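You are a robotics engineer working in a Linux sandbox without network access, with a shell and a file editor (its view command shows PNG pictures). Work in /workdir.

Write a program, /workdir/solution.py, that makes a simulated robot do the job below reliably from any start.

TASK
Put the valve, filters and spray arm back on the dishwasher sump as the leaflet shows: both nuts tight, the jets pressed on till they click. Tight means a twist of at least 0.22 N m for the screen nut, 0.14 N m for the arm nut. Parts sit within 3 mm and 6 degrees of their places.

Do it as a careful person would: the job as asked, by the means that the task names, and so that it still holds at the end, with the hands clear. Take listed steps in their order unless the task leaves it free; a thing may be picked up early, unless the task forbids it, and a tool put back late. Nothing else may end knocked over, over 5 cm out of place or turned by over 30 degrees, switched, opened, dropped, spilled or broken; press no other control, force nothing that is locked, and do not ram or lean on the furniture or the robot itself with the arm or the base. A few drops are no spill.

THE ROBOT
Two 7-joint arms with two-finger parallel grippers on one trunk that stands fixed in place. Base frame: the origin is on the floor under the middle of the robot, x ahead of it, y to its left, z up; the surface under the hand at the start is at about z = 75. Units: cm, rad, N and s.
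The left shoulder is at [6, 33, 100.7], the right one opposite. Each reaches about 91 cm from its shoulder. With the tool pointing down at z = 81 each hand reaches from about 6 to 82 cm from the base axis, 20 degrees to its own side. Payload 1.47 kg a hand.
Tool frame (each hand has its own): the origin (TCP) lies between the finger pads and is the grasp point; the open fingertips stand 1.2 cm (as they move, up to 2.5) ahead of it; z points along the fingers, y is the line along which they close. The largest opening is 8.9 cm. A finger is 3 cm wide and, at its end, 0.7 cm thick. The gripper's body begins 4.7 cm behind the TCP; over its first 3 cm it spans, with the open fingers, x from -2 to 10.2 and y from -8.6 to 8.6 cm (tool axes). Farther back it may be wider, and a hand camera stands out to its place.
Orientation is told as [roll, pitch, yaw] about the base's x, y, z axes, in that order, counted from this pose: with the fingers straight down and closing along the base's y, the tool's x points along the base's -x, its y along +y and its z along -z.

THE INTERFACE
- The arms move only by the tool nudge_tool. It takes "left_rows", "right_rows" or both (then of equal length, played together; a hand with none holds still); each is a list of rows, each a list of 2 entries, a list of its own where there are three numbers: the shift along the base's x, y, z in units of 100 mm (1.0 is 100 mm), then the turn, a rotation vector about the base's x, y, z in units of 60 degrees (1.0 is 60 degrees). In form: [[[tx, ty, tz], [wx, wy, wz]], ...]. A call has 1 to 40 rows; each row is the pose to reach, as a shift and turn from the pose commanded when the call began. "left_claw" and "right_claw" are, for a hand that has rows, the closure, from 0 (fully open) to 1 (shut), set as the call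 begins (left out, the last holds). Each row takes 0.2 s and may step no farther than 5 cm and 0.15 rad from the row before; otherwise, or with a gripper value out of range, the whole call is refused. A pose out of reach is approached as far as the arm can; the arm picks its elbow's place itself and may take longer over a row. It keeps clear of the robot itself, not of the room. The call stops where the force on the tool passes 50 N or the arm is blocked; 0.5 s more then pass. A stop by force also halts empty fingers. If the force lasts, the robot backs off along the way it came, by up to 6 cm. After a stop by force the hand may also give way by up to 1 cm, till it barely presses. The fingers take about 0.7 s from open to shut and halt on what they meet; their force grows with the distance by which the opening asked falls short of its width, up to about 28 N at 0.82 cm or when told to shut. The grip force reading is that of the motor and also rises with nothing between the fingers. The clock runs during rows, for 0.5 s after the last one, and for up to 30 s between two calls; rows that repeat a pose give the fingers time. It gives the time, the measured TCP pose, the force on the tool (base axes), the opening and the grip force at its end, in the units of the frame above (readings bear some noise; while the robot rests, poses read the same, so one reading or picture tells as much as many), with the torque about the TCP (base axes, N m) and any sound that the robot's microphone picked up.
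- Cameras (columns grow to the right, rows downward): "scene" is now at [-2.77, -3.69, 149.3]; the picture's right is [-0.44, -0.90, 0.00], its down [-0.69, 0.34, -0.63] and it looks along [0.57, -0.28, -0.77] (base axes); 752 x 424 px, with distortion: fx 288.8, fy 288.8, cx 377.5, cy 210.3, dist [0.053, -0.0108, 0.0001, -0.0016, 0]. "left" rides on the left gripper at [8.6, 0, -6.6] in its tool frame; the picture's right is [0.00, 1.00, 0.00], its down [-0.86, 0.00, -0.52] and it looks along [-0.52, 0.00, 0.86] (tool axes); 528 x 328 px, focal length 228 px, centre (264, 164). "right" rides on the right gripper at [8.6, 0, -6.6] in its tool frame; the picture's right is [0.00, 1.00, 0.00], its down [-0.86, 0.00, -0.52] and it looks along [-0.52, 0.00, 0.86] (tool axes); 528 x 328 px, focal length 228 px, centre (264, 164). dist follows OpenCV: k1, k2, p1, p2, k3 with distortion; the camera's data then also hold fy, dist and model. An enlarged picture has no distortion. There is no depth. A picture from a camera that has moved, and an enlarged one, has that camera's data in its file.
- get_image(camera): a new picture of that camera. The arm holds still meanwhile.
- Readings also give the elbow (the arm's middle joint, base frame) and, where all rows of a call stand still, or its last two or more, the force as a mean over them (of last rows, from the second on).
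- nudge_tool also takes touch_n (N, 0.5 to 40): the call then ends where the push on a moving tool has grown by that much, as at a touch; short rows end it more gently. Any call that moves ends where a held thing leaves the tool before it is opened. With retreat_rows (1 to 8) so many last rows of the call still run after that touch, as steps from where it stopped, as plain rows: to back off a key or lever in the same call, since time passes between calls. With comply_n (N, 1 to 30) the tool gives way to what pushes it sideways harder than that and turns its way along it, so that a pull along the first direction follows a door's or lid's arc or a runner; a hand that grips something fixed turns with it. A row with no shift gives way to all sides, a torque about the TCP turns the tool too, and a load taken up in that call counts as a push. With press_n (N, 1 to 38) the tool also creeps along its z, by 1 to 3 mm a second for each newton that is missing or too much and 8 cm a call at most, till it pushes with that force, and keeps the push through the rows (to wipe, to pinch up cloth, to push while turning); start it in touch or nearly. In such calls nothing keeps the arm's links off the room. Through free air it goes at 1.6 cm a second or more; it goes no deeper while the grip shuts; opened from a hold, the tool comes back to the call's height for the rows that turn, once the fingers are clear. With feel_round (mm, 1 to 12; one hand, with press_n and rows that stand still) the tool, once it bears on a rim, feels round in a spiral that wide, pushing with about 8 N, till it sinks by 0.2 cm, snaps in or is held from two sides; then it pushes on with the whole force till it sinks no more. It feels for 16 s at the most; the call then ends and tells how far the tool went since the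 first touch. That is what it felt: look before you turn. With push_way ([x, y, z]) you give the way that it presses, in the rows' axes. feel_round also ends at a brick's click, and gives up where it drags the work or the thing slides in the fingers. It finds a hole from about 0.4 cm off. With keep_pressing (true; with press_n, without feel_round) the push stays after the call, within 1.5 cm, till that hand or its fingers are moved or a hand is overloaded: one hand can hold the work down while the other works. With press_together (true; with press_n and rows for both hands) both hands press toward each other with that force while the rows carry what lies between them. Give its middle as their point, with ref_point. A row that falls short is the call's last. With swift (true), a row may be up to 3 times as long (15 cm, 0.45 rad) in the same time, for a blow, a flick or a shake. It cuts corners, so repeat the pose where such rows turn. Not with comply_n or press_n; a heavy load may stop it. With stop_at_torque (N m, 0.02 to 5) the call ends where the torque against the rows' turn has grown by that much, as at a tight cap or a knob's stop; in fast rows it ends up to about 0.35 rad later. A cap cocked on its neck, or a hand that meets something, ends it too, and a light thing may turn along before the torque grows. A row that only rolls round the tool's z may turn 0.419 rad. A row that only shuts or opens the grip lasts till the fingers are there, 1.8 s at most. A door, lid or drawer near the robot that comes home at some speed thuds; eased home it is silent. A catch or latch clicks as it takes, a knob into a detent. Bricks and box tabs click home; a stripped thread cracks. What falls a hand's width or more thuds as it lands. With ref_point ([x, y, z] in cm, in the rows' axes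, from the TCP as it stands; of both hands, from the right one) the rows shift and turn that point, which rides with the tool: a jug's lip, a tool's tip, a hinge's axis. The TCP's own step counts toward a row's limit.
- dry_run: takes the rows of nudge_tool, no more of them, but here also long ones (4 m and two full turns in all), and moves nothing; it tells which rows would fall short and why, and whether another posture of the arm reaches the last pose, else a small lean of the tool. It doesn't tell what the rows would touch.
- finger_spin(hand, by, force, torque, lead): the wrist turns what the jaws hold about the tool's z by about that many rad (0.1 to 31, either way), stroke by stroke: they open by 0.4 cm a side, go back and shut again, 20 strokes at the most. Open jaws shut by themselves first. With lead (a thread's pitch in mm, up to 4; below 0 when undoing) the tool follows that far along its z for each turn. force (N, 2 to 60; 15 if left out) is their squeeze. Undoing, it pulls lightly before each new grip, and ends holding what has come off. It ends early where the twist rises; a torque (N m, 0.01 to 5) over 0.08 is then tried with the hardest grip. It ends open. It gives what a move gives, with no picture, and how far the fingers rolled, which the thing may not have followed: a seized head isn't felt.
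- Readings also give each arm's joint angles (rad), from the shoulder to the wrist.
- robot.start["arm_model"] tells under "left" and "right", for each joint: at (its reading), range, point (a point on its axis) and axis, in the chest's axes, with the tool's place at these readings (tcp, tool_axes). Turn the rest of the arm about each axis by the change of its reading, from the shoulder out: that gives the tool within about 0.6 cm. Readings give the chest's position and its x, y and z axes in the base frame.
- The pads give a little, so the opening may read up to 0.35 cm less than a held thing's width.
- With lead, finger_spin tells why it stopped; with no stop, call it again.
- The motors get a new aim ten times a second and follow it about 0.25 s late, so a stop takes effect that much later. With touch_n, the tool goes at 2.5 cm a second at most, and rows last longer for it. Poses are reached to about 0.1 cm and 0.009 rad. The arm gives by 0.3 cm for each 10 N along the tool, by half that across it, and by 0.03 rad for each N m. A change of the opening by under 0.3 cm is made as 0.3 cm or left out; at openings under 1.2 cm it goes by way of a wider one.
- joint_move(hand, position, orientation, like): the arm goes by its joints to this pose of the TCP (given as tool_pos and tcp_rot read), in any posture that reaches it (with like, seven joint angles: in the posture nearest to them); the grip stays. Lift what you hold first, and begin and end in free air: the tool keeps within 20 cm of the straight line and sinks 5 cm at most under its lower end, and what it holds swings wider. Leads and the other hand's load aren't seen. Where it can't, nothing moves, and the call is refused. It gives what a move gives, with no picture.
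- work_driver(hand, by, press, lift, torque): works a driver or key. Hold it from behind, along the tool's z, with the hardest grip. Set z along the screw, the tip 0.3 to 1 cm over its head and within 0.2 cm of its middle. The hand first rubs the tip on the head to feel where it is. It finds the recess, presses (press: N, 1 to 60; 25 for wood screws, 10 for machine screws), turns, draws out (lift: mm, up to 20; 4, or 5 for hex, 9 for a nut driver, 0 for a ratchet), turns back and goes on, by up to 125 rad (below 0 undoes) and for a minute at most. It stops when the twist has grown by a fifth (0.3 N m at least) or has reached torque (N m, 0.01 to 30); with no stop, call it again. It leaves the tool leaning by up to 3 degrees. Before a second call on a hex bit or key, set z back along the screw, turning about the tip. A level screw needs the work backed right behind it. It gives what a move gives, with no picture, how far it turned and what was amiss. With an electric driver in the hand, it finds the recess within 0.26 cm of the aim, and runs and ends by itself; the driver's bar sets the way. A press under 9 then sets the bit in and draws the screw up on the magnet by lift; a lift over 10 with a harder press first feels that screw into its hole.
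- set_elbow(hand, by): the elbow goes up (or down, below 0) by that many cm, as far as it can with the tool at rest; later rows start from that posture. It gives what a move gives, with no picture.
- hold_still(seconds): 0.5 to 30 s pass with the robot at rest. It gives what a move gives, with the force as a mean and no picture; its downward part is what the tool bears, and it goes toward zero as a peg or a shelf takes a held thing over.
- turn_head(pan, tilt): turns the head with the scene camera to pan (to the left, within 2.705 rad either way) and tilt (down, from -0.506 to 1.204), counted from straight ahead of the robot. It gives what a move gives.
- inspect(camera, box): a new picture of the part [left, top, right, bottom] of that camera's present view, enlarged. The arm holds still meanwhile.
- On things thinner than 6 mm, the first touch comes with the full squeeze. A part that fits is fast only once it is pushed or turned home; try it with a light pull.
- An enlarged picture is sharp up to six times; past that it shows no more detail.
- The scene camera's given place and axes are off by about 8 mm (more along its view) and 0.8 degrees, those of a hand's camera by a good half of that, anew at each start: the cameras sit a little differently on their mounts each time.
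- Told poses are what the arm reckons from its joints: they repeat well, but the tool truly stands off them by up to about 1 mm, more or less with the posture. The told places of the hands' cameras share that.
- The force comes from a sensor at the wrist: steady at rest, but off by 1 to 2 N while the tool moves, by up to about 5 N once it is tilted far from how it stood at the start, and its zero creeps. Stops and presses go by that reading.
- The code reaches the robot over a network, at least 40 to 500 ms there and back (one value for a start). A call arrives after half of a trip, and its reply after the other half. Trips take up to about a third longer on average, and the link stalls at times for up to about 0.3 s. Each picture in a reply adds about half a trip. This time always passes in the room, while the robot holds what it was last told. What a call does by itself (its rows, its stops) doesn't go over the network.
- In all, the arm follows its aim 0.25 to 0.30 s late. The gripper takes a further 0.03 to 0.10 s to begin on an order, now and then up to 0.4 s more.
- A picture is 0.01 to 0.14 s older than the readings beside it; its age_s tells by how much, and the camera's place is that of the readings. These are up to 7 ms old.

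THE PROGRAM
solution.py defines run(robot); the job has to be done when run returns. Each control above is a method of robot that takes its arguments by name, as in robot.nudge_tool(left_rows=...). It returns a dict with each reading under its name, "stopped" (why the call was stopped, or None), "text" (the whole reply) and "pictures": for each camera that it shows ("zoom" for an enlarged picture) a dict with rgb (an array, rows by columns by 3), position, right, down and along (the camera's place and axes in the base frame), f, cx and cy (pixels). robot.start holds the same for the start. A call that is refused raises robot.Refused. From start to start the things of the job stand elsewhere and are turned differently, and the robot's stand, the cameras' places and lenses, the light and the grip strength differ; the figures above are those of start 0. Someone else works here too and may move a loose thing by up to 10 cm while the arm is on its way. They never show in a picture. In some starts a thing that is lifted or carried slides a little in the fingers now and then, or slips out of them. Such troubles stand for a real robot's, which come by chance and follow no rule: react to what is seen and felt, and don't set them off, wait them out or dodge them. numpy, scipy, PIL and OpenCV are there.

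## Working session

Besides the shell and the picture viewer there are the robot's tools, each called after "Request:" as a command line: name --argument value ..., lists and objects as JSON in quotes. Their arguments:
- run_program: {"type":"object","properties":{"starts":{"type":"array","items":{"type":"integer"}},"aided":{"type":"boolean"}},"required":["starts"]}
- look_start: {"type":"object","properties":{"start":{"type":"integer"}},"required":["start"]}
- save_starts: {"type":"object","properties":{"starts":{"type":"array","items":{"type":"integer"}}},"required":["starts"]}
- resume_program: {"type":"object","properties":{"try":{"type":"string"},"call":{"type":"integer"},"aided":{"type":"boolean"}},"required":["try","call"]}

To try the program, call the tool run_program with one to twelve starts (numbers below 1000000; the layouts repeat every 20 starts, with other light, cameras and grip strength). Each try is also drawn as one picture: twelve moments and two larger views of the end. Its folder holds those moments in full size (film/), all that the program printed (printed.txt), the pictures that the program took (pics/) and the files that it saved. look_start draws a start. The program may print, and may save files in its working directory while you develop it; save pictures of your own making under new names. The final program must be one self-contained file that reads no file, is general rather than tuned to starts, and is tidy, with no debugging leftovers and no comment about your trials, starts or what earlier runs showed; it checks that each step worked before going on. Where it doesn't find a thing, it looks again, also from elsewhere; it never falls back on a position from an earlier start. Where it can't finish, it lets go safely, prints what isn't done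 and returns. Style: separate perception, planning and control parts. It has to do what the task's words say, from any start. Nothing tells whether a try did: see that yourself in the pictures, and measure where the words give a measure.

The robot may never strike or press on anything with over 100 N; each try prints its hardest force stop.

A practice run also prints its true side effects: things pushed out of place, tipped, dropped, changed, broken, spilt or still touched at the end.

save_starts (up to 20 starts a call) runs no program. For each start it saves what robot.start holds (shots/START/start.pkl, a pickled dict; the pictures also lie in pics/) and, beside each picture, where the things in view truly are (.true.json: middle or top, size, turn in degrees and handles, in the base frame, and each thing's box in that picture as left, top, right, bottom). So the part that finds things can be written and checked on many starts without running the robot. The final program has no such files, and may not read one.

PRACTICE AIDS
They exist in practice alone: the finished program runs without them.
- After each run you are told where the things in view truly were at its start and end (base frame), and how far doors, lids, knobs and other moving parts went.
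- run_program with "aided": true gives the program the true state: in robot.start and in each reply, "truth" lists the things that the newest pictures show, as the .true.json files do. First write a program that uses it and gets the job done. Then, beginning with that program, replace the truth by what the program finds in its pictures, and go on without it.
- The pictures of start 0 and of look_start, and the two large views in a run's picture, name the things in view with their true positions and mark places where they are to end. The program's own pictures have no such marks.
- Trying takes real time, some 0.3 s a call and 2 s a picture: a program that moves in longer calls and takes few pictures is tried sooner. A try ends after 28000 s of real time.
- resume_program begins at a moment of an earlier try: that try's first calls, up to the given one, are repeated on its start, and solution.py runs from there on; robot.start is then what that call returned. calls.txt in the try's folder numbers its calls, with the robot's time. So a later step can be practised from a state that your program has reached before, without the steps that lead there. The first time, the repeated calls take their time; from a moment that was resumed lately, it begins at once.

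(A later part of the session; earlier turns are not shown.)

```bash
cd /workdir && wc -l src/* && cat dev/mk.sh && cat src/00_head* src/10_models*
```

```text
   14 src/00_head.py
  331 src/10_models.py
  304 src/20_views.py
   55 src/30_arm.py
  161 src/35_plan.py
  154 src/40_control.py
  531 src/50_job.py
 1550 total
#!/bin/sh
cd /workdir && if [ "$1" = final ]; then cat src/*.py > solution.py; else cat src/*.py dev/log.py $1 > solution.py; fi && python3 -c "import ast;ast.parse(open('/workdir/solution.py').read())" && cd /tmp && python3 -c "exec(open('/workdir/solution.py').read())" && echo ok
"""Reassemble a dishwasher sump: valve, screen, screen nut, filters, rings, spray arm, arm nut, jets.

The right hand does the work and its camera does the looking. Lengths are in cm, angles in rad,
and a pose is a 4 x 4 matrix. The file has five parts: models, perception, planning, control, the job.
"""
from dataclasses import dataclass, field, replace
from functools import cached_property, lru_cache
from itertools import islice

import cv2
import numpy as np
from scipy.optimize import least_squares
from scipy.spatial.transform import Rotation


# ======================================================================================
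# Models: poses, the shapes of the things and the shape of the hand
# ======================================================================================

TABLE = 75.0
UP = np.array([0.0, 0.0, 1.0])
DEG = np.pi / 180


def pose(position=(0, 0, 0), turn=(0, 0, 0)):
    """The pose with that position and that rotation (a rotation vector or a matrix)."""
    turn = np.asarray(turn, float)
    result = np.eye(4)
    result[:3, :3] = turn if turn.ndim == 2 else cv2.Rodrigues(turn)[0]
    result[:3, 3] = position
    return result


def level(x, y, z, yaw=0.0):
    return pose((x, y, z), (0, 0, yaw))


def inverse(frame):
    return pose(-frame[:3, 3] @ frame[:3, :3], frame[:3, :3].T)


def apply(frame, points):
    return np.asarray(points, float) @ frame[:3, :3].T + frame[:3, 3]


def shifted(frame, shift):
    return pose(shift) @ frame


def turned(frame, turn, pivot):
    return pose(pivot, turn) @ pose(-np.asarray(pivot, float)) @ frame


def turn_between(first, second):
    """The rotation vector, in base axes, that leads from the first pose to the second."""
    return Rotation.from_matrix(second[:3, :3] @ first[:3, :3].T).as_rotvec()


def yaw_of(frame):
    return np.arctan2(frame[1, 0], frame[0, 0])


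def tilt_of(frame):
    return np.arccos(np.clip(frame[2, 2], -1, 1))


def wrap(angle, period=2 * np.pi):
    return (angle + period / 2) % period - period / 2


def length(vector):
    return float(np.linalg.norm(vector))


def polygon_distance(corners, u, v):
    """Signed distance of the points (u, v) from a polygon; below zero inside it."""
    nearest = np.full(u.shape, np.inf)
    inside = np.zeros(u.shape, bool)
    for (u0, v0), (u1, v1) in zip(corners, np.roll(corners, -1, axis=0)):
        du, dv, pu, pv = u1 - u0, v1 - v0, u - u0, v - v0
        share = np.clip((pu * du + pv * dv) / (du * du + dv * dv), 0, 1)
        nearest = np.minimum(nearest, (pu - share * du) ** 2 + (pv - share * dv) ** 2)
        if dv:
            inside ^= ((v0 > v) != (v1 > v)) & (pu < pv * du / dv)
    return np.where(inside, -1, 1) * np.sqrt(nearest)


def line_edge(start, end, spacing):
    """Points along a line, each followed by the line's direction."""
    start, span = np.asarray(start, float), np.subtract(end, start)
    count = max(1, round(length(span) / spacing))
    points = start + (np.arange(count)[:, None] + 0.5) / count * span
    return np.hstack([points, np.tile(span / length(span), (count, 1))])


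def circle_edge(x, y, z, radius, flutes=0.0):
    """Points along a level circle, each followed by its direction; flutes is the depth of twelve grooves."""
    count = 96 if flutes else int(np.clip(36 * radius, 20, 72))
    angle = (np.arange(count) + 0.5) * 2 * np.pi / count
    flat = radius * (1 - flutes * np.sin(6 * angle) ** 2) * np.exp(1j * angle)
    way = np.roll(flat, -1) - np.roll(flat, 1)
    way /= abs(way)
    return np.column_stack([x + flat.real, y + flat.imag, 0 * angle + z, way.real, way.imag, 0 * angle])


class Lathe:
    """A solid turned about an upright axis; its profile lists (radius, height) or (radius, height, flutes)."""

    def __init__(self, profile, x=0.0, y=0.0, hollow=False):
        self.profile = np.array([(*corner, 0)[:3] for corner in profile], float)
        self.x, self.y, self.hollow = x, y, hollow
        self.section = np.column_stack([self.profile[:, 0] * (1 - self.profile[:, 2] / 2), self.profile[:, 1]])
        self.section[self.section[:, 0] == 0, 0] = -self.section[:, 0].max()

    def distance(self, points):
        return polygon_distance(self.section, np.hypot(points[..., 0] - self.x, points[..., 1] - self.y), points[..., 2])

    def edges(self):
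        return [circle_edge(self.x, self.y, z, radius, flutes) for radius, z, flutes in self.profile if radius]

    def flanks(self, eye):
        """The straight lines where the smooth outer walls turn away from the eye."""
        lines = []
        toward = complex(eye[0] - self.x, eye[1] - self.y)
        for (r0, z0, flutes), (r1, z1, _) in zip(self.profile, self.profile[1:]):
            if self.hollow or flutes or z1 - z0 < 0.3:
                continue
            cosine = (r0 + (r1 - r0) * (eye[2] - z0) / (z1 - z0)) / abs(toward)
            for side in (-1, 1) if abs(cosine) < 1 else ():
                way = toward / abs(toward) * np.exp(1j * side * np.arccos(cosine))
                ends = [(self.x + r * way.real, self.y + r * way.imag, z) for r, z in ((r0, z0), (r1, z1))]
                lines.append(line_edge(*ends, 0.15))
        return lines


class Slab:
    """A polygon drawn up from one height to another."""

    hollow = False

    def __init__(self, corners, bottom, top, spacing=0.4, drawn=True):
        self.corners, self.bottom, self.top = np.array(corners, float), bottom, top
        self.spacing, self.drawn = spacing, drawn

    def distance(self, points):
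        side = polygon_distance(self.corners, points[..., 0], points[..., 1])
        end = np.maximum(self.bottom - points[..., 2], points[..., 2] - self.top)
        return np.hypot(np.maximum(side, 0), np.maximum(end, 0)) + np.minimum(np.maximum(side, end), 0)

    def edges(self):
        sides = zip(self.corners, np.roll(self.corners, -1, axis=0)) if self.drawn else ()
        return [line_edge((*start, self.top), (*end, self.top), self.spacing) for start, end in sides]

    def flanks(self, eye):
        return []


class Prism(Slab):
    """A polygon in y and z, drawn along x."""

    def distance(self, points):
        return super().distance(points[..., [1, 2, 0]])


def rectangle(x0, x1, y0, y1, corner=0.0, facets=4):
    """The corners of a rectangle, rounded off by straight facets if corner is above zero."""
    angles = np.linspace(0, np.pi / 2, facets + 1) if corner else np.zeros(1)
    middles = [(x1 - corner, y1 - corner), (x0 + corner, y1 - corner), (x0 + corner, y0 + corner), (x1 - corner, y0 + corner)]
    return [(x + corner * np.cos(angle + i * np.pi / 2), y + corner * np.sin(angle + i * np.pi / 2))
            for i, (x, y) in enumerate(middles) for angle in angles]


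def bore(radius, bottom, top, chamfer, x=0.0, y=0.0):
    """A hole with a chamfered mouth."""
    mouth = radius + chamfer
    return Lathe([(0, bottom), (radius, bottom), (radius, top - chamfer), (mouth, top), (mouth, top + 0.2), (0, top + 0.2)],
                 x, y, hollow=True)


class Shape:
    """A rigid thing, made of solids added and hollows cut in turn, with the edges that a camera sees on it.

    colour is (hue in degrees, saturation); period is the turn after which it looks the same, zero if it is round.
    """

    def __init__(self, name, pieces, marks=(), colour=(35, 0.14), period=0.0):
        self.name, self.pieces, self.period = name, pieces, period
        self.tint = colour[1] * np.exp(1j * colour[0] * DEG)
        edges = np.vstack([edge for piece in pieces for edge in piece.edges()] + list(marks))
        self.edges = edges[abs(self.distance(edges[:, :3])) < 0.1]
        self.height = self.edges[:, 2].max()
        self.radius = np.hypot(self.edges[:, 0], self.edges[:, 1]).max()
        self.bounds = np.array([(-self.radius, -self.radius, min(0, self.edges[:, 2].min() - 0.6)),
                                (self.radius, self.radius, self.height)])

    @cached_property
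    def core(self):
        """Points inside it: whatever its pose, a picture shows its colour there."""
        low, high = self.edges[:, :3].min(0) * (1, 1, 0), self.edges[:, :3].max(0)
        points = np.random.default_rng(0).uniform(low, high, (4000, 3))
        return points[self.distance(points) < -0.1][:24]

    def distance(self, points):
        result = np.full(points.shape[:-1], np.inf)
        for piece in self.pieces:
            own = piece.distance(points)
            result = np.maximum(result, -own) if piece.hollow else np.minimum(result, own)
        return result

    def outline(self, eye):
        return np.vstack([self.edges] + [line for piece in self.pieces for line in piece.flanks(eye)])

    def blocks(self, points, eye):
        """Which of the points it hides from the eye."""
        span = np.linalg.norm(eye - points, axis=1)
        ways = (eye - points) / span[:, None]
        walls = (self.bounds[:, None] - points) / (ways + 1e-9)
        enter, leave = np.maximum(walls.min(0).max(1), 0.05), np.minimum(walls.max(0).min(1), span)
        crossing = enter < leave
        steps = enter[crossing, None] + (leave - enter)[crossing, None] * np.linspace(0, 1, 40) ** 1.5
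        crossing[crossing] = (self.distance(points[crossing, None] + steps[..., None] * ways[crossing, None]) < -0.02).any(1)
        return crossing


# The sump's origin is on the table under its post; x points to the end with the valve.
DECK, POST_TOP = 6.15, 12.8
WELL, VALVE_HOLE = (-8.75, 0.0), (5.5, 3.2)
SUMP = Shape("sump", [
    Slab(rectangle(-14.47, 9.45, -7.47, 7.47, 3.97), 0, DECK),
    bore(2.935, 1.68, DECK, 0.125, *WELL),
    bore(1.035, 3.55, DECK, 0.125, *VALVE_HOLE),
    Lathe([(0, DECK), (1.4, DECK), (1.4, 7.78), (1.31, 7.87), (1, 7.87), (1, POST_TOP - 0.09), (0.91, POST_TOP), (0, POST_TOP)]),
    Slab(rectangle(-2.8, 2.8, -11.8, -7.0), 0, 5.6, drawn=False),
    Slab(rectangle(-9.8, -7.2, -10.5, -7.0), 0, 4.0, drawn=False)], period=2 * np.pi)

# The leaflet leans back on a stand; its origin is in the middle of its lower edge.
LEAFLET_CORNERS = [(-21, 0, 0.2), (21, 0, 0.2), (21, -15, 26.45), (-21, -15, 26.45)]
LEAFLET = Shape("leaflet", [Prism([(0, 0), (0, 0.2), (-15, 26.45), (-19.2, 0)], -21, 21, drawn=False)],
                [line_edge(LEAFLET_CORNERS[i - 1], LEAFLET_CORNERS[i], 0.6) for i in range(4)], (36, 0.22), 2 * np.pi)

# Each part's origin is in the middle of its underside; the screen's is in the hole for the post.
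TAB, PEG, PEG_TOP = 6.05, 12.8, 2.3
VALVE = Shape("valve", [Lathe([(0, 0), (0.85, 0), (0.99, 0.15), (0.99, 2.41), (0.85, 2.56), (0, 2.56)])], colour=(4, 0.65))
SCREEN = Shape("screen", [
    Slab(rectangle(-13.53, 8.52, -6.52, 6.52, 3.45), 0, 0.3),
    Lathe([(0, -1), (1.44, -1), (1.44, 0.3), (0, 0.6)], hollow=True),
    Lathe([(0, -1), (3.0, -1), (3.0, 0.3), (0, 0.6)], *WELL, hollow=True),
    Slab(rectangle(TAB - 0.6, TAB + 0.6, -2.15, 2.15), 0.2, 1.85, spacing=0.2)], period=2 * np.pi)
SCREEN_NUT = Shape("screen nut", [Lathe([(1.45, 0, 0.06), (2.5, 0, 0.06), (2.5, 1.8, 0.06), (1.45, 1.8, 0.06)])],
                  colour=(28, 0.52), period=np.pi / 6)
FINE_FILTER = Shape("fine filter", [
    Lathe([(0, 0), (2.75, 0), (2.9, 0.15), (2.9, 4.45), (2.9, 5.6), (2.51, 5.6), (2.42, 5.51), (2.42, 0.77), (0, 0.77)])])
COARSE_FILTER = Shape("coarse filter", [
    Lathe([(0, 0), (2.3, 0), (2.4, 0.1), (2.4, 4.77), (2.04, 4.77), (2.04, 0.34), (0, 0.34)]),
    Slab(rectangle(-2.2, 2.2, -0.38, 0.38), 4.6, 5.97, spacing=0.12)], colour=(-137, 0.46), period=np.pi)
RING = Shape("ring", [Lathe([(1.04, 0), (1.8, 0), (1.8, 0.8), (1.12, 0.8), (1.04, 0.72)])], colour=(46, 0.56))
SPRAY_ARM = Shape("spray arm", [
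    Slab([(0, 2.56), (-13.95, 1.46), (-14.43, 0.98), (-14.43, -0.98), (-13.95, -1.46),
          (0, -2.56), (13.95, -1.46), (14.43, -0.98), (14.43, 0.98), (13.95, 1.46)], 0, 1.55, spacing=0.3),
    Lathe([(0, 0), (1.035, 0), (1.035, 1.58), (0, 2)], hollow=True),
    *[Lathe([(0, 1.5), (0.45, 1.6), (0.45, PEG_TOP - 0.09), (0.36, PEG_TOP), (0, PEG_TOP)], x) for x in (-PEG, PEG)]],
    marks=[circle_edge(side * x, 0, 1.6, 0.2) for side in (-1, 1) for x in (4, 7, 10)], period=np.pi)
ARM_NUT = Shape("arm nut", [Lathe([(0, 0), (1.96, 0.05, 0.04), (1.97, 1.5, 0.015), (1.59, 1.89), (0, 1.89)])], period=np.pi / 6)
JET = Shape("jet", [Lathe([(0, 0), (1, 0), (1, 0.9), (0.4, 1.5), (0.19, 1.5), (0, 1.5)])], colour=(101, 0.42))


@dataclass(eq=False)
class Thing:
    """A shape at a pose; quality is the share of its edges that the pictures bore out."""
    shape: Shape
    pose: np.ndarray
    quality: float = 0.0

    @property
    def place(self):
        return self.pose[:3, 3]

    @property
    def middle(self):
        return apply(self.pose, (0, 0, self.shape.height / 2))

    def distance(self, points):
        return self.shape.distance(apply(inverse(self.pose), points))


def parting(first, second):
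    """How far two poses of one thing lie apart, in place and in tilt, as a way in cm."""
    return length(first.place - second.place) + first.shape.radius * length(first.pose[:3, 2] - second.pose[:3, 2])


# The hand, in its tool frame.
TOOL_DOWN = np.diag([-1.0, 1.0, -1.0])
FULL_OPENING = 8.88
PICTURE_SIZE, FOCAL = np.array([528, 328]), 227.8


def tool_pose(position, yaw=np.pi, lean=0.0):
    """The tool pointing down, then leaning about its closing axis.

    At a yaw of pi the camera is on the side away from the robot; a lean above zero lifts the camera.
    """
    return tool_at(position, (0, lean, yaw))


def tool_angles(tool):
    """Roll, lean and yaw of a tool pose."""
    return Rotation.from_matrix(tool[:3, :3] @ TOOL_DOWN).as_euler("xyz")


def tool_at(position, angles):
    return pose(position, Rotation.from_euler("xyz", angles).as_matrix() @ TOOL_DOWN)


def fingertip(opening):
    """How far the fingertips stand ahead of the TCP."""
    return np.sqrt(5.5 ** 2 - (opening / 2 - 0.9) ** 2) - 3.0


def finger_boxes(opening):
    """The fingers as boxes (x0, x1, y0, y1, z0, z1)."""
    face, tip = opening / 2, fingertip(opening)
    one = [(-1.6, 1.6, face, face + 0.7, tip - 4.0, tip), (-1.0, 1.0, face + 0.7, face + 1.45, tip - 4.3, tip - 0.8)]
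    one += [(-1.1, 1.1, face + 0.3, face + back - 2.4, tip - back - 0.6, tip - back) for back in (4.3, 4.8, 5.3, 5.8)]
    return one + [(x0, x1, -y1, -y0, z0, z1) for x0, x1, y0, y1, z0, z1 in one]


@lru_cache(maxsize=None)
def finger_shape(opening):
    return Shape("fingers", [Slab(rectangle(*box[:4]), *box[4:], spacing=1.0) for box in finger_boxes(opening)])


def box_surface(box, spacing):
    ticks = [np.linspace(low, high, int(np.ceil((high - low) / spacing)) + 1) for low, high in np.reshape(box, (3, 2))]
    points = np.stack(np.meshgrid(*ticks), -1).reshape(-1, 3)
    return points[((points == box[::2]) | (points == box[1::2])).any(1)]


@lru_cache(maxsize=None)
def hand_surface(opening):
    """Points on the fingers, their links, the body, the camera and the wrist."""
    face, knuckle = opening / 2, fingertip(opening) - 5.9
    body = [(-1.5, 1.5, face, face + 4.2, -8.0, knuckle), (-1.5, 1.5, -face - 4.2, -face, -8.0, knuckle),
            (-2.0, 3.5, -5.1, 5.1, -12.0, -4.7), (-5.7, -2.5, -3.5, 3.5, -12.0, -8.3), (3.5, 11.2, -2.6, 2.6, -11.0, -5.5)]
    return np.vstack([box_surface(box, 1.0) for box in finger_boxes(opening)] + [box_surface(box, 1.8) for box in body]
                     + [box_surface((-4.5, 4.5, -4.5, 4.5, -28.0, -12.0), 3.0)])
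```

```bash
cd /workdir && cat src/20_views*
```

```text
# ======================================================================================
# Perception: pictures, and fitting the models' edges to them
# ======================================================================================

OPPONENT = np.float32([[1 / 3, 1 / 3, 1 / 3], [0.9, -0.9, 0], [0.4, 0.4, -0.8]])
WORK_AREA = (15, 105, -80, 10)
SEEN, CLEAR, SURE = 0.25, 0.35, 0.5


def edge_map(rgb):
    """Thin edges as complex numbers: the size tells how sure an edge is, the angle is twice that of its normal."""
    tones = cv2.GaussianBlur(np.sqrt(rgb.astype(np.float32) + 6) @ OPPONENT.T, (0, 0), 1.2)
    gx, gy = (cv2.Scharr(tones, cv2.CV_32F, *order) / 32 for order in ((1, 0), (0, 1)))
    tensor = (gx * gx - gy * gy).sum(2) + 2j * (gx * gy).sum(2)
    strength = np.sqrt(abs(tensor))
    normal = np.sqrt(tensor) / np.maximum(strength, 1e-6)
    rows, columns = np.indices(strength.shape, np.float32)
    beside = {step: cv2.remap(strength, columns + step * normal.real, rows + step * normal.imag, cv2.INTER_LINEAR,
                              borderMode=cv2.BORDER_REPLICATE) for step in (-3, -1, 1, 3)}
    bend = np.maximum(2 * strength - beside[-1] - beside[1], 1e-6)
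    offset = (beside[1] - beside[-1]) / (2 * bend)
    ridge = np.clip(1 - abs(offset), 0, 1)
    rise = np.maximum(strength - (beside[-3] + beside[3]) / 2, 0)
    noise = 0.02 + 1.5 * np.percentile(strength, 30)
    return (ridge * rise ** 2 / (rise ** 2 + noise ** 2) * normal ** 2).astype(np.complex64)


def spread_edges(edges, width):
    """An edge map blurred so that a lone edge still scores one on its line; real and imaginary parts as two layers."""
    layers = cv2.GaussianBlur(np.dstack([edges.real, edges.imag]), (0, 0), width) * np.float32(2.5 * width)
    return layers / np.maximum(1, np.hypot(layers[..., :1], layers[..., 1:]))


def sample(image, pixels):
    grid = np.asarray(pixels, np.float32).reshape(-1, np.shape(pixels)[-2], 2)
    return cv2.remap(image, grid, None, cv2.INTER_LINEAR).reshape(*np.shape(pixels)[:-1], -1)


class View:
    """A picture that the hand took at that tool pose and opening, with the camera at mount in the tool frame."""

    def __init__(self, picture, tool, opening, mount):
        self.rgb, self.focal = picture["rgb"], picture["f"]
        self.centre = np.array([picture["cx"], picture["cy"]]) - 0.5
        self.tool, self.camera = tool, tool @ mount
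        self.fingers = Thing(finger_shape(round(opening, 1)), tool)
        self.size = np.array(self.rgb.shape[1::-1])
        self.dark = np.percentile(self.rgb.max(2), 25) + 8.0 if self.focal < 1.2 * FOCAL else 16.0
        self._edges, self._spread = None, {}

    @property
    def eye(self):
        return self.camera[:3, 3]

    def project(self, points):
        local = apply(inverse(self.camera), points)
        return self.centre + self.focal * local[..., :2] / np.maximum(local[..., 2:], 0.1)

    def shows(self, points, margin=2):
        pixels = self.project(points)
        return ((pixels > margin) & (pixels < self.size - 1 - margin)).all(-1)

    def on_plane(self, pixels, z):
        flat = (np.asarray(pixels, float) - self.centre) / self.focal
        rays = np.concatenate([flat, np.ones_like(flat[..., :1])], -1) @ self.camera[:3, :3].T
        return self.eye + rays * (z - self.eye[2]) / rays[..., 2:]

    def scale(self, point):
        """Pixels to a cm at that point."""
        return self.focal / length(point - self.eye)

    def edge_field(self, width):
        """The edges, blurred to about that many pixels."""
        step = round(2 * np.log2(np.clip(width, 1, 24)))
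        if self._edges is None:
            self._edges = edge_map(self.rgb)
        if step not in self._spread:
            self._spread[step] = spread_edges(self._edges, 2 ** (step / 2))
        return self._spread[step]

    def hidden(self, points, things):
        """Which of the points lie behind one of the things or behind the fingers."""
        blocked = np.zeros(len(points), bool)
        for thing in *things, self.fingers:
            frame = inverse(thing.pose)
            blocked[~blocked] = thing.shape.blocks(apply(frame, points[~blocked]), apply(frame, self.eye))
        return blocked

    def clear_share(self, thing, others):
        """The share of the thing that lies in the picture with nothing else before it."""
        core = apply(thing.pose, thing.shape.core)
        return (self.shows(core) & ~self.hidden(core, others)).mean()

    def visible_edges(self, thing, others=()):
        """The edges of the thing that this view shows, in the thing's own frame."""
        edges = thing.shape.outline(apply(inverse(thing.pose), self.eye))
        edges = edges[self.shows(apply(thing.pose, edges[:, :3]))]
        return edges[~self.hidden(apply(thing.pose, edges[:, :3]), [thing, *others])]

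    def colour_support(self, shape, points):
        """For each point, how well the picture shows the shape's colour there: from 0 to 1."""
        rgb = sample(self.rgb, self.project(points)) + 8.0
        tint = rgb @ np.exp(2j * np.pi * np.arange(3) / 3) / rgb.max(-1)
        bright = np.clip(2.5 * (rgb.max(-1) / self.dark - 1), 0, 1)
        return np.exp(-abs(tint - shape.tint) ** 2 / 0.09) * bright * self.shows(points)

    def edge_support(self, edges, poses, width):
        """For each pose and each edge point, how well the picture bears it out: from -1 to 1."""
        frames = (inverse(self.camera) @ poses).astype(np.float32)
        points = edges[:, :3].astype(np.float32) @ frames[:, :3, :3].transpose(0, 2, 1) + frames[:, None, :3, 3]
        ways = edges[:, 3:].astype(np.float32) @ frames[:, :3, :3].transpose(0, 2, 1)
        flat = points[..., :2] / np.maximum(points[..., 2:], 0.1)
        du, dv = np.moveaxis(ways[..., :2] - flat * ways[..., 2:], -1, 0)
        found = sample(self.edge_field(width), self.centre + self.focal * flat)
        return (found[..., 0] * (dv * dv - du * du) - found[..., 1] * 2 * du * dv) / (du * du + dv * dv + 1e-9)


def fit(thing, views, play, others=(), axes=None, pivot=None):
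    """The thing at the pose that suits the views best.

    play is how far it may be off: three shifts and three turns about the pivot, along the given axes.
    Poses are drawn at random, and the best ones of each round give the spread of the next, on ever sharper edges.
    """
    play = np.asarray(play, float)
    free = np.nonzero(play)[0]
    frame = pose(thing.middle if pivot is None else pivot, np.eye(3) if axes is None else axes)
    local = inverse(frame) @ thing.pose
    scales = [view.scale(thing.middle) for view in views]
    random = np.random.default_rng(0)

    def poses(shares):
        offsets = np.zeros((len(shares), 6))
        offsets[:, free] = shares * play[free]
        moves = np.tile(np.eye(4), (len(shares), 1, 1))
        moves[:, :3, :3], moves[:, :3, 3] = Rotation.from_rotvec(offsets[:, 3:]).as_matrix(), offsets[:, :3]
        return frame @ moves @ local

    def edges_at(shares):
        return [view.visible_edges(Thing(thing.shape, poses(shares[None])[0]), others) for view in views]

    def support(shares, edges, width, most=400):
        stride = 1 + sum(map(len, edges)) // most
        found = [view.edge_support(seen[::stride], poses(shares), width * scale)
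                 for view, seen, scale in zip(views, edges, scales) if len(seen)]
        return np.hstack(found).mean(1) if found else np.zeros(len(shares))

    def merit(shares, edges, width, most=400):
        return support(shares, edges, width, most) - 0.02 * (shares ** 2).sum(1)

    def settle(mean, spread, edges, widths):
        for width in widths:
            shares = mean + random.standard_normal((240, len(free))) @ spread
            shares[0] = mean
            best = shares[np.argsort(-merit(shares, edges, width))[:24]]
            spread = np.linalg.cholesky(1.3 * (best - mean).T @ (best - mean) / len(best) + 0.1 * spread.T @ spread).T
            mean = best.mean(0)
        return mean, spread

    travel = play[free] * np.where(free < 3, 1, min(thing.shape.radius, 10))
    fine = max(0.015, 1 / max(scales))
    coarse = float(np.clip(travel.max() / 6, max(0.08, fine), 0.45))
    cell = np.minimum(coarse / travel, 0.5)
    edges = edges_at(np.zeros(len(free)))
    shares = random.uniform(-1, 1, (int(np.clip(2 * np.prod(1 / cell), 300, 6000)), len(free)))
    shares = shares[np.argsort(-merit(shares, edges, coarse, 160))]
    results = []
    while len(results) < 3 and len(shares):
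        mean, spread = settle(shares[0], np.diag(cell), edges, np.geomspace(coarse, max(fine, coarse / 2), 3))
        seen = edges_at(mean)
        mean, spread = settle(mean, 1.5 * spread, seen, np.geomspace(max(fine, coarse / 2), fine, 5))
        results.append((merit(mean[None], seen, 1.5 * fine)[0], mean, spread, seen))
        shares = shares[(abs(shares - shares[0]) > 2 * cell).any(1)]
    _, mean, spread, seen = max(results, key=lambda result: result[0])
    mean, _ = settle(mean, spread, seen, [fine] * 3)
    enough = min(1, sum(map(len, seen)) / 30)
    return Thing(thing.shape, poses(mean[None])[0], enough * float(support(mean[None], seen, 1.5 * fine)[0]))


def recognise(thing, views, play, others, **frame):
    """As fit, but the quality also takes in whether the thing has its colour."""
    found = fit(thing, views, play, others, **frame)
    core = apply(found.pose, thing.shape.core)
    shown = [(view, core[view.shows(core) & ~view.hidden(core, others)]) for view in views]
    colours = [view.colour_support(thing.shape, points).mean() for view, points in shown if len(points) > 2]
    return replace(found, quality=found.quality * np.sqrt(max(colours, default=1.0)))


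def likely_poses(shape, rest, views, others, area, spacing):
    """Poses on the table, in the attitude rest, where the views hint at the shape; the likeliest come first."""
    edges = shape.outline(apply(inverse(rest), (0.1, 0.1, 40)))
    overhead = edges[:, None, :3] + np.array([0.4, 1.0])[:, None] * rest[2, :3]
    edges = edges[(shape.distance(overhead) > 0.1).all(1)]
    edges = edges[np.linspace(0, len(edges) - 1, 64).astype(int)]
    x, y = np.meshgrid(np.arange(*area[:2], spacing), np.arange(*area[2:], spacing))
    places = np.column_stack([x.ravel(), y.ravel(), np.full(x.size, TABLE)])
    for other in others:
        places = places[other.distance(places + 0.15 * UP) > 0]
    period = 2 * np.pi if tilt_of(rest) % np.pi > 0.1 else shape.period
    turns = int(np.ceil(period * min(shape.radius, 12) / spacing)) if period > 1 else 1
    poses = np.array([level(0, 0, 0, period * k / turns) @ rest for k in range(turns)])[:, None].repeat(len(places), 1)
    poses[..., :3, 3] += places
    poses = poses.reshape(-1, 4, 4)
    scores = np.zeros(len(poses))
    for view in views:
        shown = np.nonzero(view.shows(poses[:, :3, 3]))[0]
        width = 0.5 * spacing * view.focal / (view.eye[2] - TABLE)
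        for part in np.split(shown, range(4000, len(shown), 4000)) if len(shown) else ():
            core = shape.core @ poses[part, :3, :3].transpose(0, 2, 1) + poses[part, None, :3, 3]
            colour = view.colour_support(shape, core).mean(1)
            part, colour = part[colour > 0.25], colour[colour > 0.25]
            if len(part):
                scores[part] += colour * np.maximum(view.edge_support(edges, poses[part], width).mean(1), 0) ** 3
    while len(scores) and scores.max() > 0.0005:
        best = poses[scores.argmax()]
        scores[abs((poses - best)[:, :2] @ np.array([shape.radius / 2, 0, shape.height, 1])).max(1) < 3 * spacing] = 0
        yield best


def best_views(thing, views, others):
    """The views in the order of how clear and how large they show the thing."""
    return sorted(views, key=lambda view: -view.clear_share(thing, others) ** 2 * view.scale(thing.middle))


def search(shape, views, others, area=WORK_AREA, rest=np.eye(4)):
    """The thing of that shape that the views show best in the area (x0, x1, y0, y1) of the table, or None."""
    spacing = float(np.clip(shape.radius / 5, 0.3, 1.1))
    turn = 0 if not (shape.period or tilt_of(rest) % np.pi > 0.1) else max(2 * spacing / shape.radius, 0.12)
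    guesses = (Thing(shape, guess) for guess in islice(likely_poses(shape, rest, views, others, area, spacing), 40))
    best = Thing(shape, rest)
    for guess in islice((guess for guess in guesses if any(view.clear_share(guess, others) > 0.5 for view in views)), 6):
        for view in best_views(guess, views, others)[:2]:
            found = recognise(guess, [view], [2 * spacing, 2 * spacing, 0, 0, 0, turn], others)
            found.quality *= view.clear_share(found, others)
            apart = all(other.distance(apply(found.pose, shape.core)).min() > 0 for other in others)
            if apart and found.quality > best.quality:
                best = found
        if best.quality > SURE:
            break
    return best if best.quality > SEEN else None


def calibrate(sightings, mount):
    """How the hand camera truly sits, and where the sump stands, from the told mount and (view, fitted sump) pairs."""
    marks = np.array([(0, 0, POST_TOP), (0, 0, DECK), (*WELL, DECK), (*VALVE_HOLE, DECK), (-4, -6, DECK), (-4, 6, DECK)])
    seen = []
    for view, sump in sightings:
        points = apply(sump.pose, marks)
        seen.append((view.tool @ mount, marks[view.shows(points)], apply(inverse(view.camera), points[view.shows(points)])))
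    first = level(*sightings[0][1].place[:2], TABLE, yaw_of(sightings[0][1].pose))

    def misfits(values):
        correction, sump = pose(values[:3], values[3:6]), first @ level(*values[6:])
        gaps = [apply(inverse(told @ correction) @ sump, own) for told, own, _ in seen]
        return np.vstack([local * measured[:, 2:] / local[:, 2:] - measured + 0.2 * (local - measured)
                          for local, (_, _, measured) in zip(gaps, seen)])

    doubt = np.array([0.04] * 3 + [2.0] * 3 + [0, 0, 1.0, 0])
    values = least_squares(lambda values: np.r_[misfits(values).ravel(), doubt * values], np.zeros(10),
                           loss="soft_l1", f_scale=0.05).x
    return mount @ pose(values[:3], values[3:6]), first @ level(*values[6:])


class Scene:
    """The things found so far, and for each seated part the thing that carries it."""

    def __init__(self):
        self.things, self.carriers, self.decoys, self.standing_places = [], {}, [], []

    def add(self, thing):
        self.things.append(thing)
        self.standing_places.append(thing.place[:2])

    def remove(self, thing):
        self.things.remove(thing)
        self.carriers.pop(thing, None)

    def one(self, shape):
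        return next((thing for thing in self.things if thing.shape is shape), None)

    def loose(self, shape):
        return next((thing for thing in self.things if thing.shape is shape and thing not in self.carriers), None)

    def count(self, shape):
        return sum(thing.shape is shape for thing in self.things)

    def on_their_own(self):
        """The parts that lie on the table."""
        return [thing for thing in self.things if thing.shape not in (SUMP, LEAFLET) and thing not in self.carriers
                and thing.middle[2] < TABLE + 4]

    def besides(self, *things):
        return [thing for thing in self.things if thing not in things]

    def move(self, thing, new_pose):
        for rider, carrier in self.carriers.items():
            if carrier is thing:
                self.move(rider, new_pose @ inverse(thing.pose) @ rider.pose)
        thing.pose = new_pose

    def on_table(self, points):
        """Which points lie between the places where things were seen to stand."""
        hull = cv2.convexHull(np.float32(self.standing_places))[:, 0].astype(float)
        return polygon_distance(hull, points[:, 0], points[:, 1]) < 0
```

```bash
cd /workdir && cat src/30_arm* src/35_plan* src/40_control*
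```

```text
# ======================================================================================
# Planning: postures, room for the hand, grasps and routes
# ======================================================================================

LOOK_HEIGHT = 6.5
TRAVEL_GAP = 2.0
TRAVEL_FLOOR = TABLE + 6.5   # clears any loose part, wherever it may have been moved


class ArmModel:
    """Forward and inverse kinematics of the right arm."""

    def __init__(self, start):
        model = start["arm_model"]["right"]
        chest = pose(start["chest position"], np.array(start["chest axes"]).T)
        self.home = np.array(model["at"])
        self.limits = np.array(model["range"]) + np.outer([0.04] * 6 + [0.4], (1, -1))
        self.points = apply(chest, model["point"])
        self.axes = np.array(model["axis"]) @ chest[:3, :3].T
        self.axes /= np.linalg.norm(self.axes, axis=1, keepdims=True)
        self.tool = chest @ pose(model["tcp"], Rotation.from_matrix(np.array(model["tool_axes"]).T).as_matrix())

    def forward(self, joints):
        """The tool's pose, and a point and the direction of each joint's axis."""
        frame, points, axes = np.eye(4), [], []
        for point, axis, angle in zip(self.points, self.axes, joints - self.home):
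            points.append(apply(frame, point))
            axes.append(frame[:3, :3] @ axis)
            frame = frame @ turned(np.eye(4), axis * angle, point)
        return frame @ self.tool, np.array(points), np.array(axes)

    def heading(self, tool):
        return np.arctan2(*(tool[1::-1, 3] - self.points[0, 1::-1]))

    def unwound_angles(self, tool):
        """The tool's angles, with the yaw counted the way round that the wrist can turn."""
        roll, lean, yaw = tool_angles(tool)
        return roll, lean, self.heading(tool) + (yaw - self.heading(tool)) % (2 * np.pi)

    def posture(self, goal):
        """Joint angles that reach the goal with the elbow up and off the joints' limits, or None."""
        heading = self.heading(goal)
        joints = np.array([heading, 0.4, 0, 1.3, 0, 1.0, wrap(np.pi + heading - tool_angles(goal)[2])])
        for _ in range(60):
            tool, points, axes = self.forward(joints)
            error = np.r_[goal[:3, 3] - tool[:3, 3], 20 * cv2.Rodrigues(goal[:3, :3] @ tool[:3, :3].T)[0].ravel()]
            jacobian = np.vstack([np.cross(axes, tool[:3, 3] - points).T, 20 * axes.T])
            solver = jacobian.T @ np.linalg.inv(jacobian @ jacobian.T + (0.05 + 0.3 * length(error)) * np.eye(6))
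            unswivel = -0.5 * joints * (np.arange(7) == 2)
            step = solver @ error + unswivel - solver @ jacobian @ unswivel
            joints = np.clip(joints + step / max(1, abs(step).max() / 0.4), *self.limits.T)
            if length(error) < 0.02 and abs(step).max() < 0.005:
                return joints
        return None


@dataclass(frozen=True)
class Hold:
    """A way to hold a part: its width between the pads, and the heights of the fingertips and of the gripped wall's top.

    The pads meet the part at x along it. yaw turns the closing line from the part's y; None means any way round.
    """
    width: float
    tips: float
    top: float
    x: float = 0.0
    yaw: float = None


HOLDS = {VALVE: [Hold(2.0, 1.2, 2.4)],
         SCREEN: [Hold(4.3, 0.5, 1.85, TAB, 0.0), Hold(1.2, 0.5, 1.85, TAB, np.pi / 2)],
         SCREEN_NUT: [Hold(4.95, 0.4, 1.8)],
         FINE_FILTER: [Hold(5.8, 3.9, 5.6)],
         COARSE_FILTER: [Hold(0.76, 4.95, 5.97, 0.0, 0.0)],
         RING: [Hold(3.6, 0.15, 0.8)],
         SPRAY_ARM: [Hold(5.2, 0.55, 1.55, 0.0, 0.0)],
         ARM_NUT: [Hold(3.95, 0.3, 1.5)],
         JET: [Hold(2.0, 0.3, 0.9)]}
SPIN_HOLDS = {SCREEN_NUT: Hold(4.95, 0.9, 1.8), ARM_NUT: Hold(3.95, 0.3, 1.5)}
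END_HOLDS = [Hold(*size, side * PEG, yaw) for side in (-1, 1) for *size, yaw in ((3.35, 0.5, 1.55, 0.0), (0.9, 1.75, 2.3, np.pi / 2))]
ALL_ROUND = np.arange(24) * 15 * DEG
LEANS = np.r_[0, 8, -8, 15, -15, -22, 20:60:2.5] * DEG


@dataclass
class Grasp:
    """Where the tool goes, how wide the part is there, and how far the fingers open around it."""
    tool: np.ndarray
    width: float
    opening: float


def pad_pose(hold, part, yaw, lean):
    """The tool pose that lays the pads on the part with their lowest corner at the hold's height."""
    tool = tool_pose((0, 0, 0), yaw, lean)
    x, z = np.meshgrid(np.linspace(-1.6, 1.6, 17), fingertip(hold.width) - np.linspace(0, 3, 16))
    pad = apply(tool, np.column_stack([x.ravel(), 0 * x.ravel(), z.ravel()]))
    lowest = pad[:, 2].min()
    touch = pad[pad[:, 2] < lowest + hold.top - hold.tips].mean(0)
    return shifted(tool, apply(part.pose, (hold.x, 0, hold.tips)) - (*touch[:2], lowest))


class Planner:
    """Chooses grasps, set-down poses and routes among the things of a scene."""

    def __init__(self, arm, scene):
        self.arm, self.scene = arm, scene

    def gaps(self, points, skip=(), table=True):
        """How far each point is from the nearest thing; anything over 3 cm counts as 3."""
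        gaps = np.minimum(points[:, 2] - TABLE, 3.0) if table else np.full(len(points), 3.0)
        for thing in self.scene.things:
            if thing not in skip:
                local = apply(inverse(thing.pose), points)
                near = (np.hypot(local[:, 0], local[:, 1]) < thing.shape.radius + 3) & (local[:, 2] < thing.shape.height + 3)
                if near.any():
                    gaps[near] = np.minimum(gaps[near], thing.shape.distance(local[near]))
        return gaps

    def room(self, tool, opening, skip=(), table=True):
        """The hand's gap to the things, as a share of what it needs: a hair at the fingertips, more farther back."""
        points = hand_surface(round(opening, 1))
        needed = np.clip(0.08 + 0.08 * (fingertip(opening) - points[:, 2]), 0.08, 1.0)
        return min((self.gaps(apply(tool, points) + rise * UP, skip, table) / needed).min() for rise in (0, 2, 4))

    def reaches(self, tool, rise=0.0):
        return all(self.arm.posture(shifted(tool, height * UP)) is not None for height in {0.0, rise})

    def grasps(self, part, leans=LEANS, holds=None):
        """The grasps of an upright part that the hand has room and reach for, the best first."""
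        for lean in leans:
            options = []
            for hold in holds or HOLDS[part.shape]:
                for yaw in ALL_ROUND if hold.yaw is None else yaw_of(part.pose) + hold.yaw + np.array([0, np.pi]):
                    tool = pad_pose(hold, part, yaw, lean)
                    for play in (1.6, 0.9):
                        if self.room(tool, hold.width + play) > 1:
                            room = min(self.room(tool, hold.width + play, [part], table=False), 3 * play)
                            options.append((abs(wrap(yaw - np.pi)) - 1.5 * room, Grasp(tool, hold.width, hold.width + play)))
                            break
            for _, grasp in sorted(options, key=lambda option: option[0]):
                if self.reaches(grasp.tool, LOOK_HEIGHT):
                    yield grasp

    def placing(self, part, grip, opening, seats, rise):
        """The first of the seats where the hand, holding the part like that, has room and reach; or None."""
        for seat in seats:
            tool = seat @ inverse(grip)
            if self.room(tool, opening, [part]) > 1 and self.reaches(tool, rise):
                return seat
        return None

    def turning(self, part, angle):
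        """A grasp that turns a part about its origin, and how much of the angle it can do; or None."""
        for share in (1, 1 / 2, 1 / 4):
            for grasp in self.grasps(part, leans=[0.0]):
                sweep = [turned(grasp.tool, UP * turn, part.place) for turn in np.linspace(0, share * angle, 7)]
                unbroken = abs(np.diff([self.arm.unwound_angles(tool)[2] for tool in sweep])).max() < np.pi
                if unbroken and all(self.room(tool, grasp.opening, [part]) > 1 and self.reaches(tool) for tool in sweep):
                    return grasp, share * angle
        return None

    def making_room(self, part):
        """For a spray arm that lies too near to something: a grasp of one end, and a shift that frees its hub; or None."""
        place, outline = part.pose, apply(part.pose, part.shape.edges[:, :3])
        shifts = [reach * way * place[:3, axis] for axis, reaches in ((1, np.arange(1.0, 4.1, 0.5)), (0, (4, 8, 12)))
                  for reach in reaches for way in (-1, 1)]
        for grasp in self.grasps(part, holds=END_HOLDS):
            for shift in shifts:
                shares = np.linspace(0.25, 1, 4)[:, None]
                if self.gaps(np.vstack([outline + way for way in shares * shift]), [part], table=False).min() < 0.5:
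                    continue
                part.pose = shifted(place, shift * (1 - 0.5 / length(shift)))
                freed = next(self.grasps(part, leans=[0.0]), None) is not None
                part.pose = place
                if freed and all(self.room(shifted(grasp.tool, way), grasp.opening, [part]) > 1 for way in shares * shift):
                    return grasp, shift
        return None

    def free_spots(self, part):
        """Places on the table with room around them and in easy reach, the nearest to the part first."""
        x, y = np.meshgrid(np.arange(32, 62, 2.0), np.arange(-50, -10, 2.0))
        spots = np.column_stack([x.ravel(), y.ravel(), np.full(x.size, TABLE)])
        spots = spots[self.scene.on_table(spots)]
        around = part.shape.radius * np.column_stack([np.cos(ALL_ROUND), np.sin(ALL_ROUND), 0 * ALL_ROUND])
        gaps = self.gaps((spots[:, None] + around + 0.5 * UP).reshape(-1, 3), [part], table=False).reshape(len(spots), -1).min(1)
        order = np.argsort(np.linalg.norm(spots - part.place, axis=1) - 30 * gaps)
        return spots[order[gaps[order] > 1]]

    def overlooks(self, x, y):
        """Two tool poses from which the camera looks down on that place of the table."""
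        poses = []
        for side in -5, 5:
            options = [tool_pose((x - back, y + side, TABLE + 24), np.pi, lean * DEG) for back, lean in ((0, 15), (8, 35), (18, 50))]
            poses += islice((tool for tool in options if self.room(tool, FULL_OPENING) > 1 and self.reaches(tool)), 1)
        return poses

    def route(self, start, goal, opening, part=None, grip=None):
        """Corner poses of a way from start to goal: straight as seen from above, and as low as the things allow."""
        points = hand_surface(round(opening, 1))
        if part is not None:
            points = np.vstack([points, apply(grip, part.shape.edges[::3, :3]), apply(grip, part.shape.edges[::3, :3] * (1, 1, 0))])
        ends = np.array([[*tool[:3, 3], *self.arm.unwound_angles(tool)] for tool in (start, goal)])
        count = 2 + int(length(ends[1, :3] - ends[0, :3]) / 2.5 + abs(ends[1, 3:] - ends[0, 3:]).max() / 0.15)
        poses = [tool_at(values[:3], values[3:]) for values in np.linspace(*ends, count)]
        heights = []
        for tool in poses:
            surface = apply(tool, points)
            rise = max(0.0, TRAVEL_FLOOR - surface[:, 2].min())
            while (gap := self.gaps(surface + rise * UP, [part]).min()) < TRAVEL_GAP:
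                rise += TRAVEL_GAP + 0.3 - gap
            heights.append(tool[2, 3] + rise)
        heights = np.minimum(np.maximum.accumulate(heights), np.maximum.accumulate(heights[::-1])[::-1])
        heights = np.maximum(heights, np.maximum(np.r_[heights[1:], 0], np.r_[0, heights[:-1]]))
        return [shifted(tool, (height - tool[2, 3]) * UP) for tool, height in zip(poses, heights)] + [goal]


# ======================================================================================
# Control: the hand, its camera and its guarded moves
# ======================================================================================

COMPLIANCE = 0.045   # cm that the arm gives sideways for each N


def told_pose(reply, side):
    return tool_at(reply[side + "_tool_pos"], reply[side + "_tcp_rot"])


def between(start, goal, step):
    """Poses from the start to the goal, at most step cm and one row's turn apart."""
    shift, turn = goal[:3, 3] - start[:3, 3], turn_between(start, goal)
    count = max(1, int(np.ceil(max(length(shift) / step, length(turn) / 0.13))))
    return [shifted(turned(start, turn * k / count, start[:3, 3]), shift * k / count) for k in range(1, count + 1)]


def rows_from(start, poses):
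    return [[((goal[:3, 3] - start[:3, 3]) / 10).tolist(), (turn_between(start, goal) / (60 * DEG)).tolist()] for goal in poses]


def park_left_arm(robot):
    start = told_pose(robot.start, "left")
    raised = shifted(start, max(0.0, 112 - start[2, 3]) * UP)
    robot.nudge_tool(left_rows=rows_from(start, between(start, raised, 4) + between(raised, tool_pose((35, 28, 112), 0), 4)))


class Hand:
    """The right hand. pose is where it was measured to be, aim where it was last told to be."""

    def __init__(self, robot):
        self.robot = robot
        self.arm = ArmModel(robot.start)
        self._read(robot.start)
        self.shut, self.rest_force = False, self.force
        camera = robot.start["pictures"]["right"]
        axes = np.column_stack([camera[axis] for axis in ("right", "down", "along")])
        self.told_mount = self.mount = inverse(self.pose) @ pose(camera["position"], axes)

    def _read(self, reply, aim=None):
        self.reply = reply
        self.pose = told_pose(reply, "right")
        self.joints = np.array(reply["right_joint angles"])
        self.opening = reply["right_opening"]
        self.force = np.array(reply["right_ft_force"])
        arrived = aim is not None and not reply.get("stopped") and length(aim[:3, 3] - self.pose[:3, 3]) < 1.5
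        self.aim = aim if arrived else self.pose
        return arrived

    def follow(self, poses, opening=None, **options):
        """Play the poses as rows; true if the hand got to the last one."""
        if opening is not None:
            self.shut = opening == 0
            options["right_claw"] = float(np.clip(1 - opening / FULL_OPENING, 0, 1))
        for first in range(0, len(poses), 40):
            part = poses[first:first + 40]
            if not self._read(self.robot.nudge_tool(right_rows=rows_from(self.aim, part), **options), part[-1]):
                return False
        return True

    def through(self, corners, step=3.5, **options):
        legs = zip([self.aim] + corners, corners)
        return self.follow([row for start, goal in legs for row in between(start, goal, step)], **options)

    def shift(self, shift, step=2.0, **options):
        return self.through([shifted(self.aim, shift)], step, **options)

    def settle(self, goal):
        """Go to the goal nearby, in free air, and take out what the arm is then off by."""
        self.follow(between(self.aim, goal, 1.0) + [goal] * 2)
        self.aim = self.pose
        if length(goal[:3, 3] - self.pose[:3, 3]) > 0.04:
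            self.follow(between(self.aim, goal, 1.0) + [goal])
        self.rest_force = self.force

    def rise_to(self, height, step=3.0):
        if self.pose[2, 3] < height:
            self.shift((height - self.aim[2, 3]) * UP, step)

    def sink(self, height, step=0.5, touch=5.0):
        """Lower the tool to that height, ending at a touch; gives how far above it the tool stays."""
        self.shift((height - self.pose[2, 3]) * UP, step, touch_n=touch)
        return self.pose[2, 3] - height

    def set_opening(self, opening):
        self.follow([self.aim] * 4, opening)

    def yield_sideways(self):
        """With the fingers shut on something fixed, move along their closing line till it no longer pushes."""
        for _ in range(3):
            push = (self.force - self.rest_force) @ self.pose[:3, 1]
            if abs(push) < 0.5:
                break
            self.follow([shifted(self.aim, COMPLIANCE * push * self.pose[:3, 1])] * 2)

    def swing(self, goal):
        """Go to the goal by the joints, ending with the elbow up."""
        posture = self.arm.posture(goal)
        if posture is None:
            return False
        try:
            reply = self.robot.joint_move(hand="right", position=goal[:3, 3].tolist(), orientation=tool_angles(goal).tolist(),
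                                          like=posture.tolist())
        except self.robot.Refused:
            return False
        return self._read(reply, goal)

    def press(self, push, height=TABLE):
        """Work down in short steps with that force at most, giving way sideways.

        True once the tool is at the height or something snaps home; false if it bears on something that gives it no lead.
        """
        for _ in range(20):
            force = self.force - self.rest_force
            if self.pose[2, 3] < height + 0.1 or any(sound in self.reply["text"] for sound in ("heard: snap", "heard: click")):
                return True
            if force[2] > 0.85 * push and length(force[:2]) < 0.5:
                break
            step = np.array([*(COMPLIANCE * force[:2]), max(-0.2, COMPLIANCE * (force[2] - push))])
            self.follow([shifted(self.aim, step / 2)] + [shifted(self.aim, step)] * 2)
        return False

    def insert(self, height, push):
        """Lower the tool to that height, easing the held part past whatever it catches on; true if it got there."""
        for _ in range(4):
            if self.sink(height, step=0.15, touch=push) < 0.15:
                return True
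            if not self.press(push, max(height, self.pose[2, 3] - 0.6)):
                break
        return self.pose[2, 3] < height + 0.3

    def screw(self, angle, twist):
        """Turn the nut between the fingers by up to that angle; true if the twist was reached."""
        self._read(self.robot.finger_spin(hand="right", by=angle, force=15, torque=twist, lead=np.copysign(2.0, angle)))
        return "rose to the torque" in str(self.reply["stopped"])

    def look(self, points=None, margin=0.5):
        """A picture from rest; given points, it is enlarged to show them with that many cm around them."""
        self._read(self.robot.hold_still(seconds=0.5), self.aim)
        if points is None:
            reply = self.robot.get_image(camera="right")
        else:
            local = apply(inverse(self.pose @ self.mount), np.atleast_2d(points))
            depth = np.maximum(local[:, 2:], 2)
            pixels = PICTURE_SIZE / 2 + FOCAL * local[:, :2] / depth
            low = np.clip((pixels - FOCAL * margin / depth).min(0), 0, PICTURE_SIZE)
            high = np.clip((pixels + FOCAL * margin / depth).max(0), 0, PICTURE_SIZE)
            size = PICTURE_SIZE * np.clip(((high - low) / PICTURE_SIZE).max(), 1 / 6, 1)
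            corner = np.clip((low + high - size) / 2, 0, PICTURE_SIZE - size)
            reply = self.robot.inspect(camera="right", box=np.r_[corner, corner + size].tolist())
        return View(reply["pictures"]["right" if points is None else "zoom"], self.pose, self.opening, self.mount)
```

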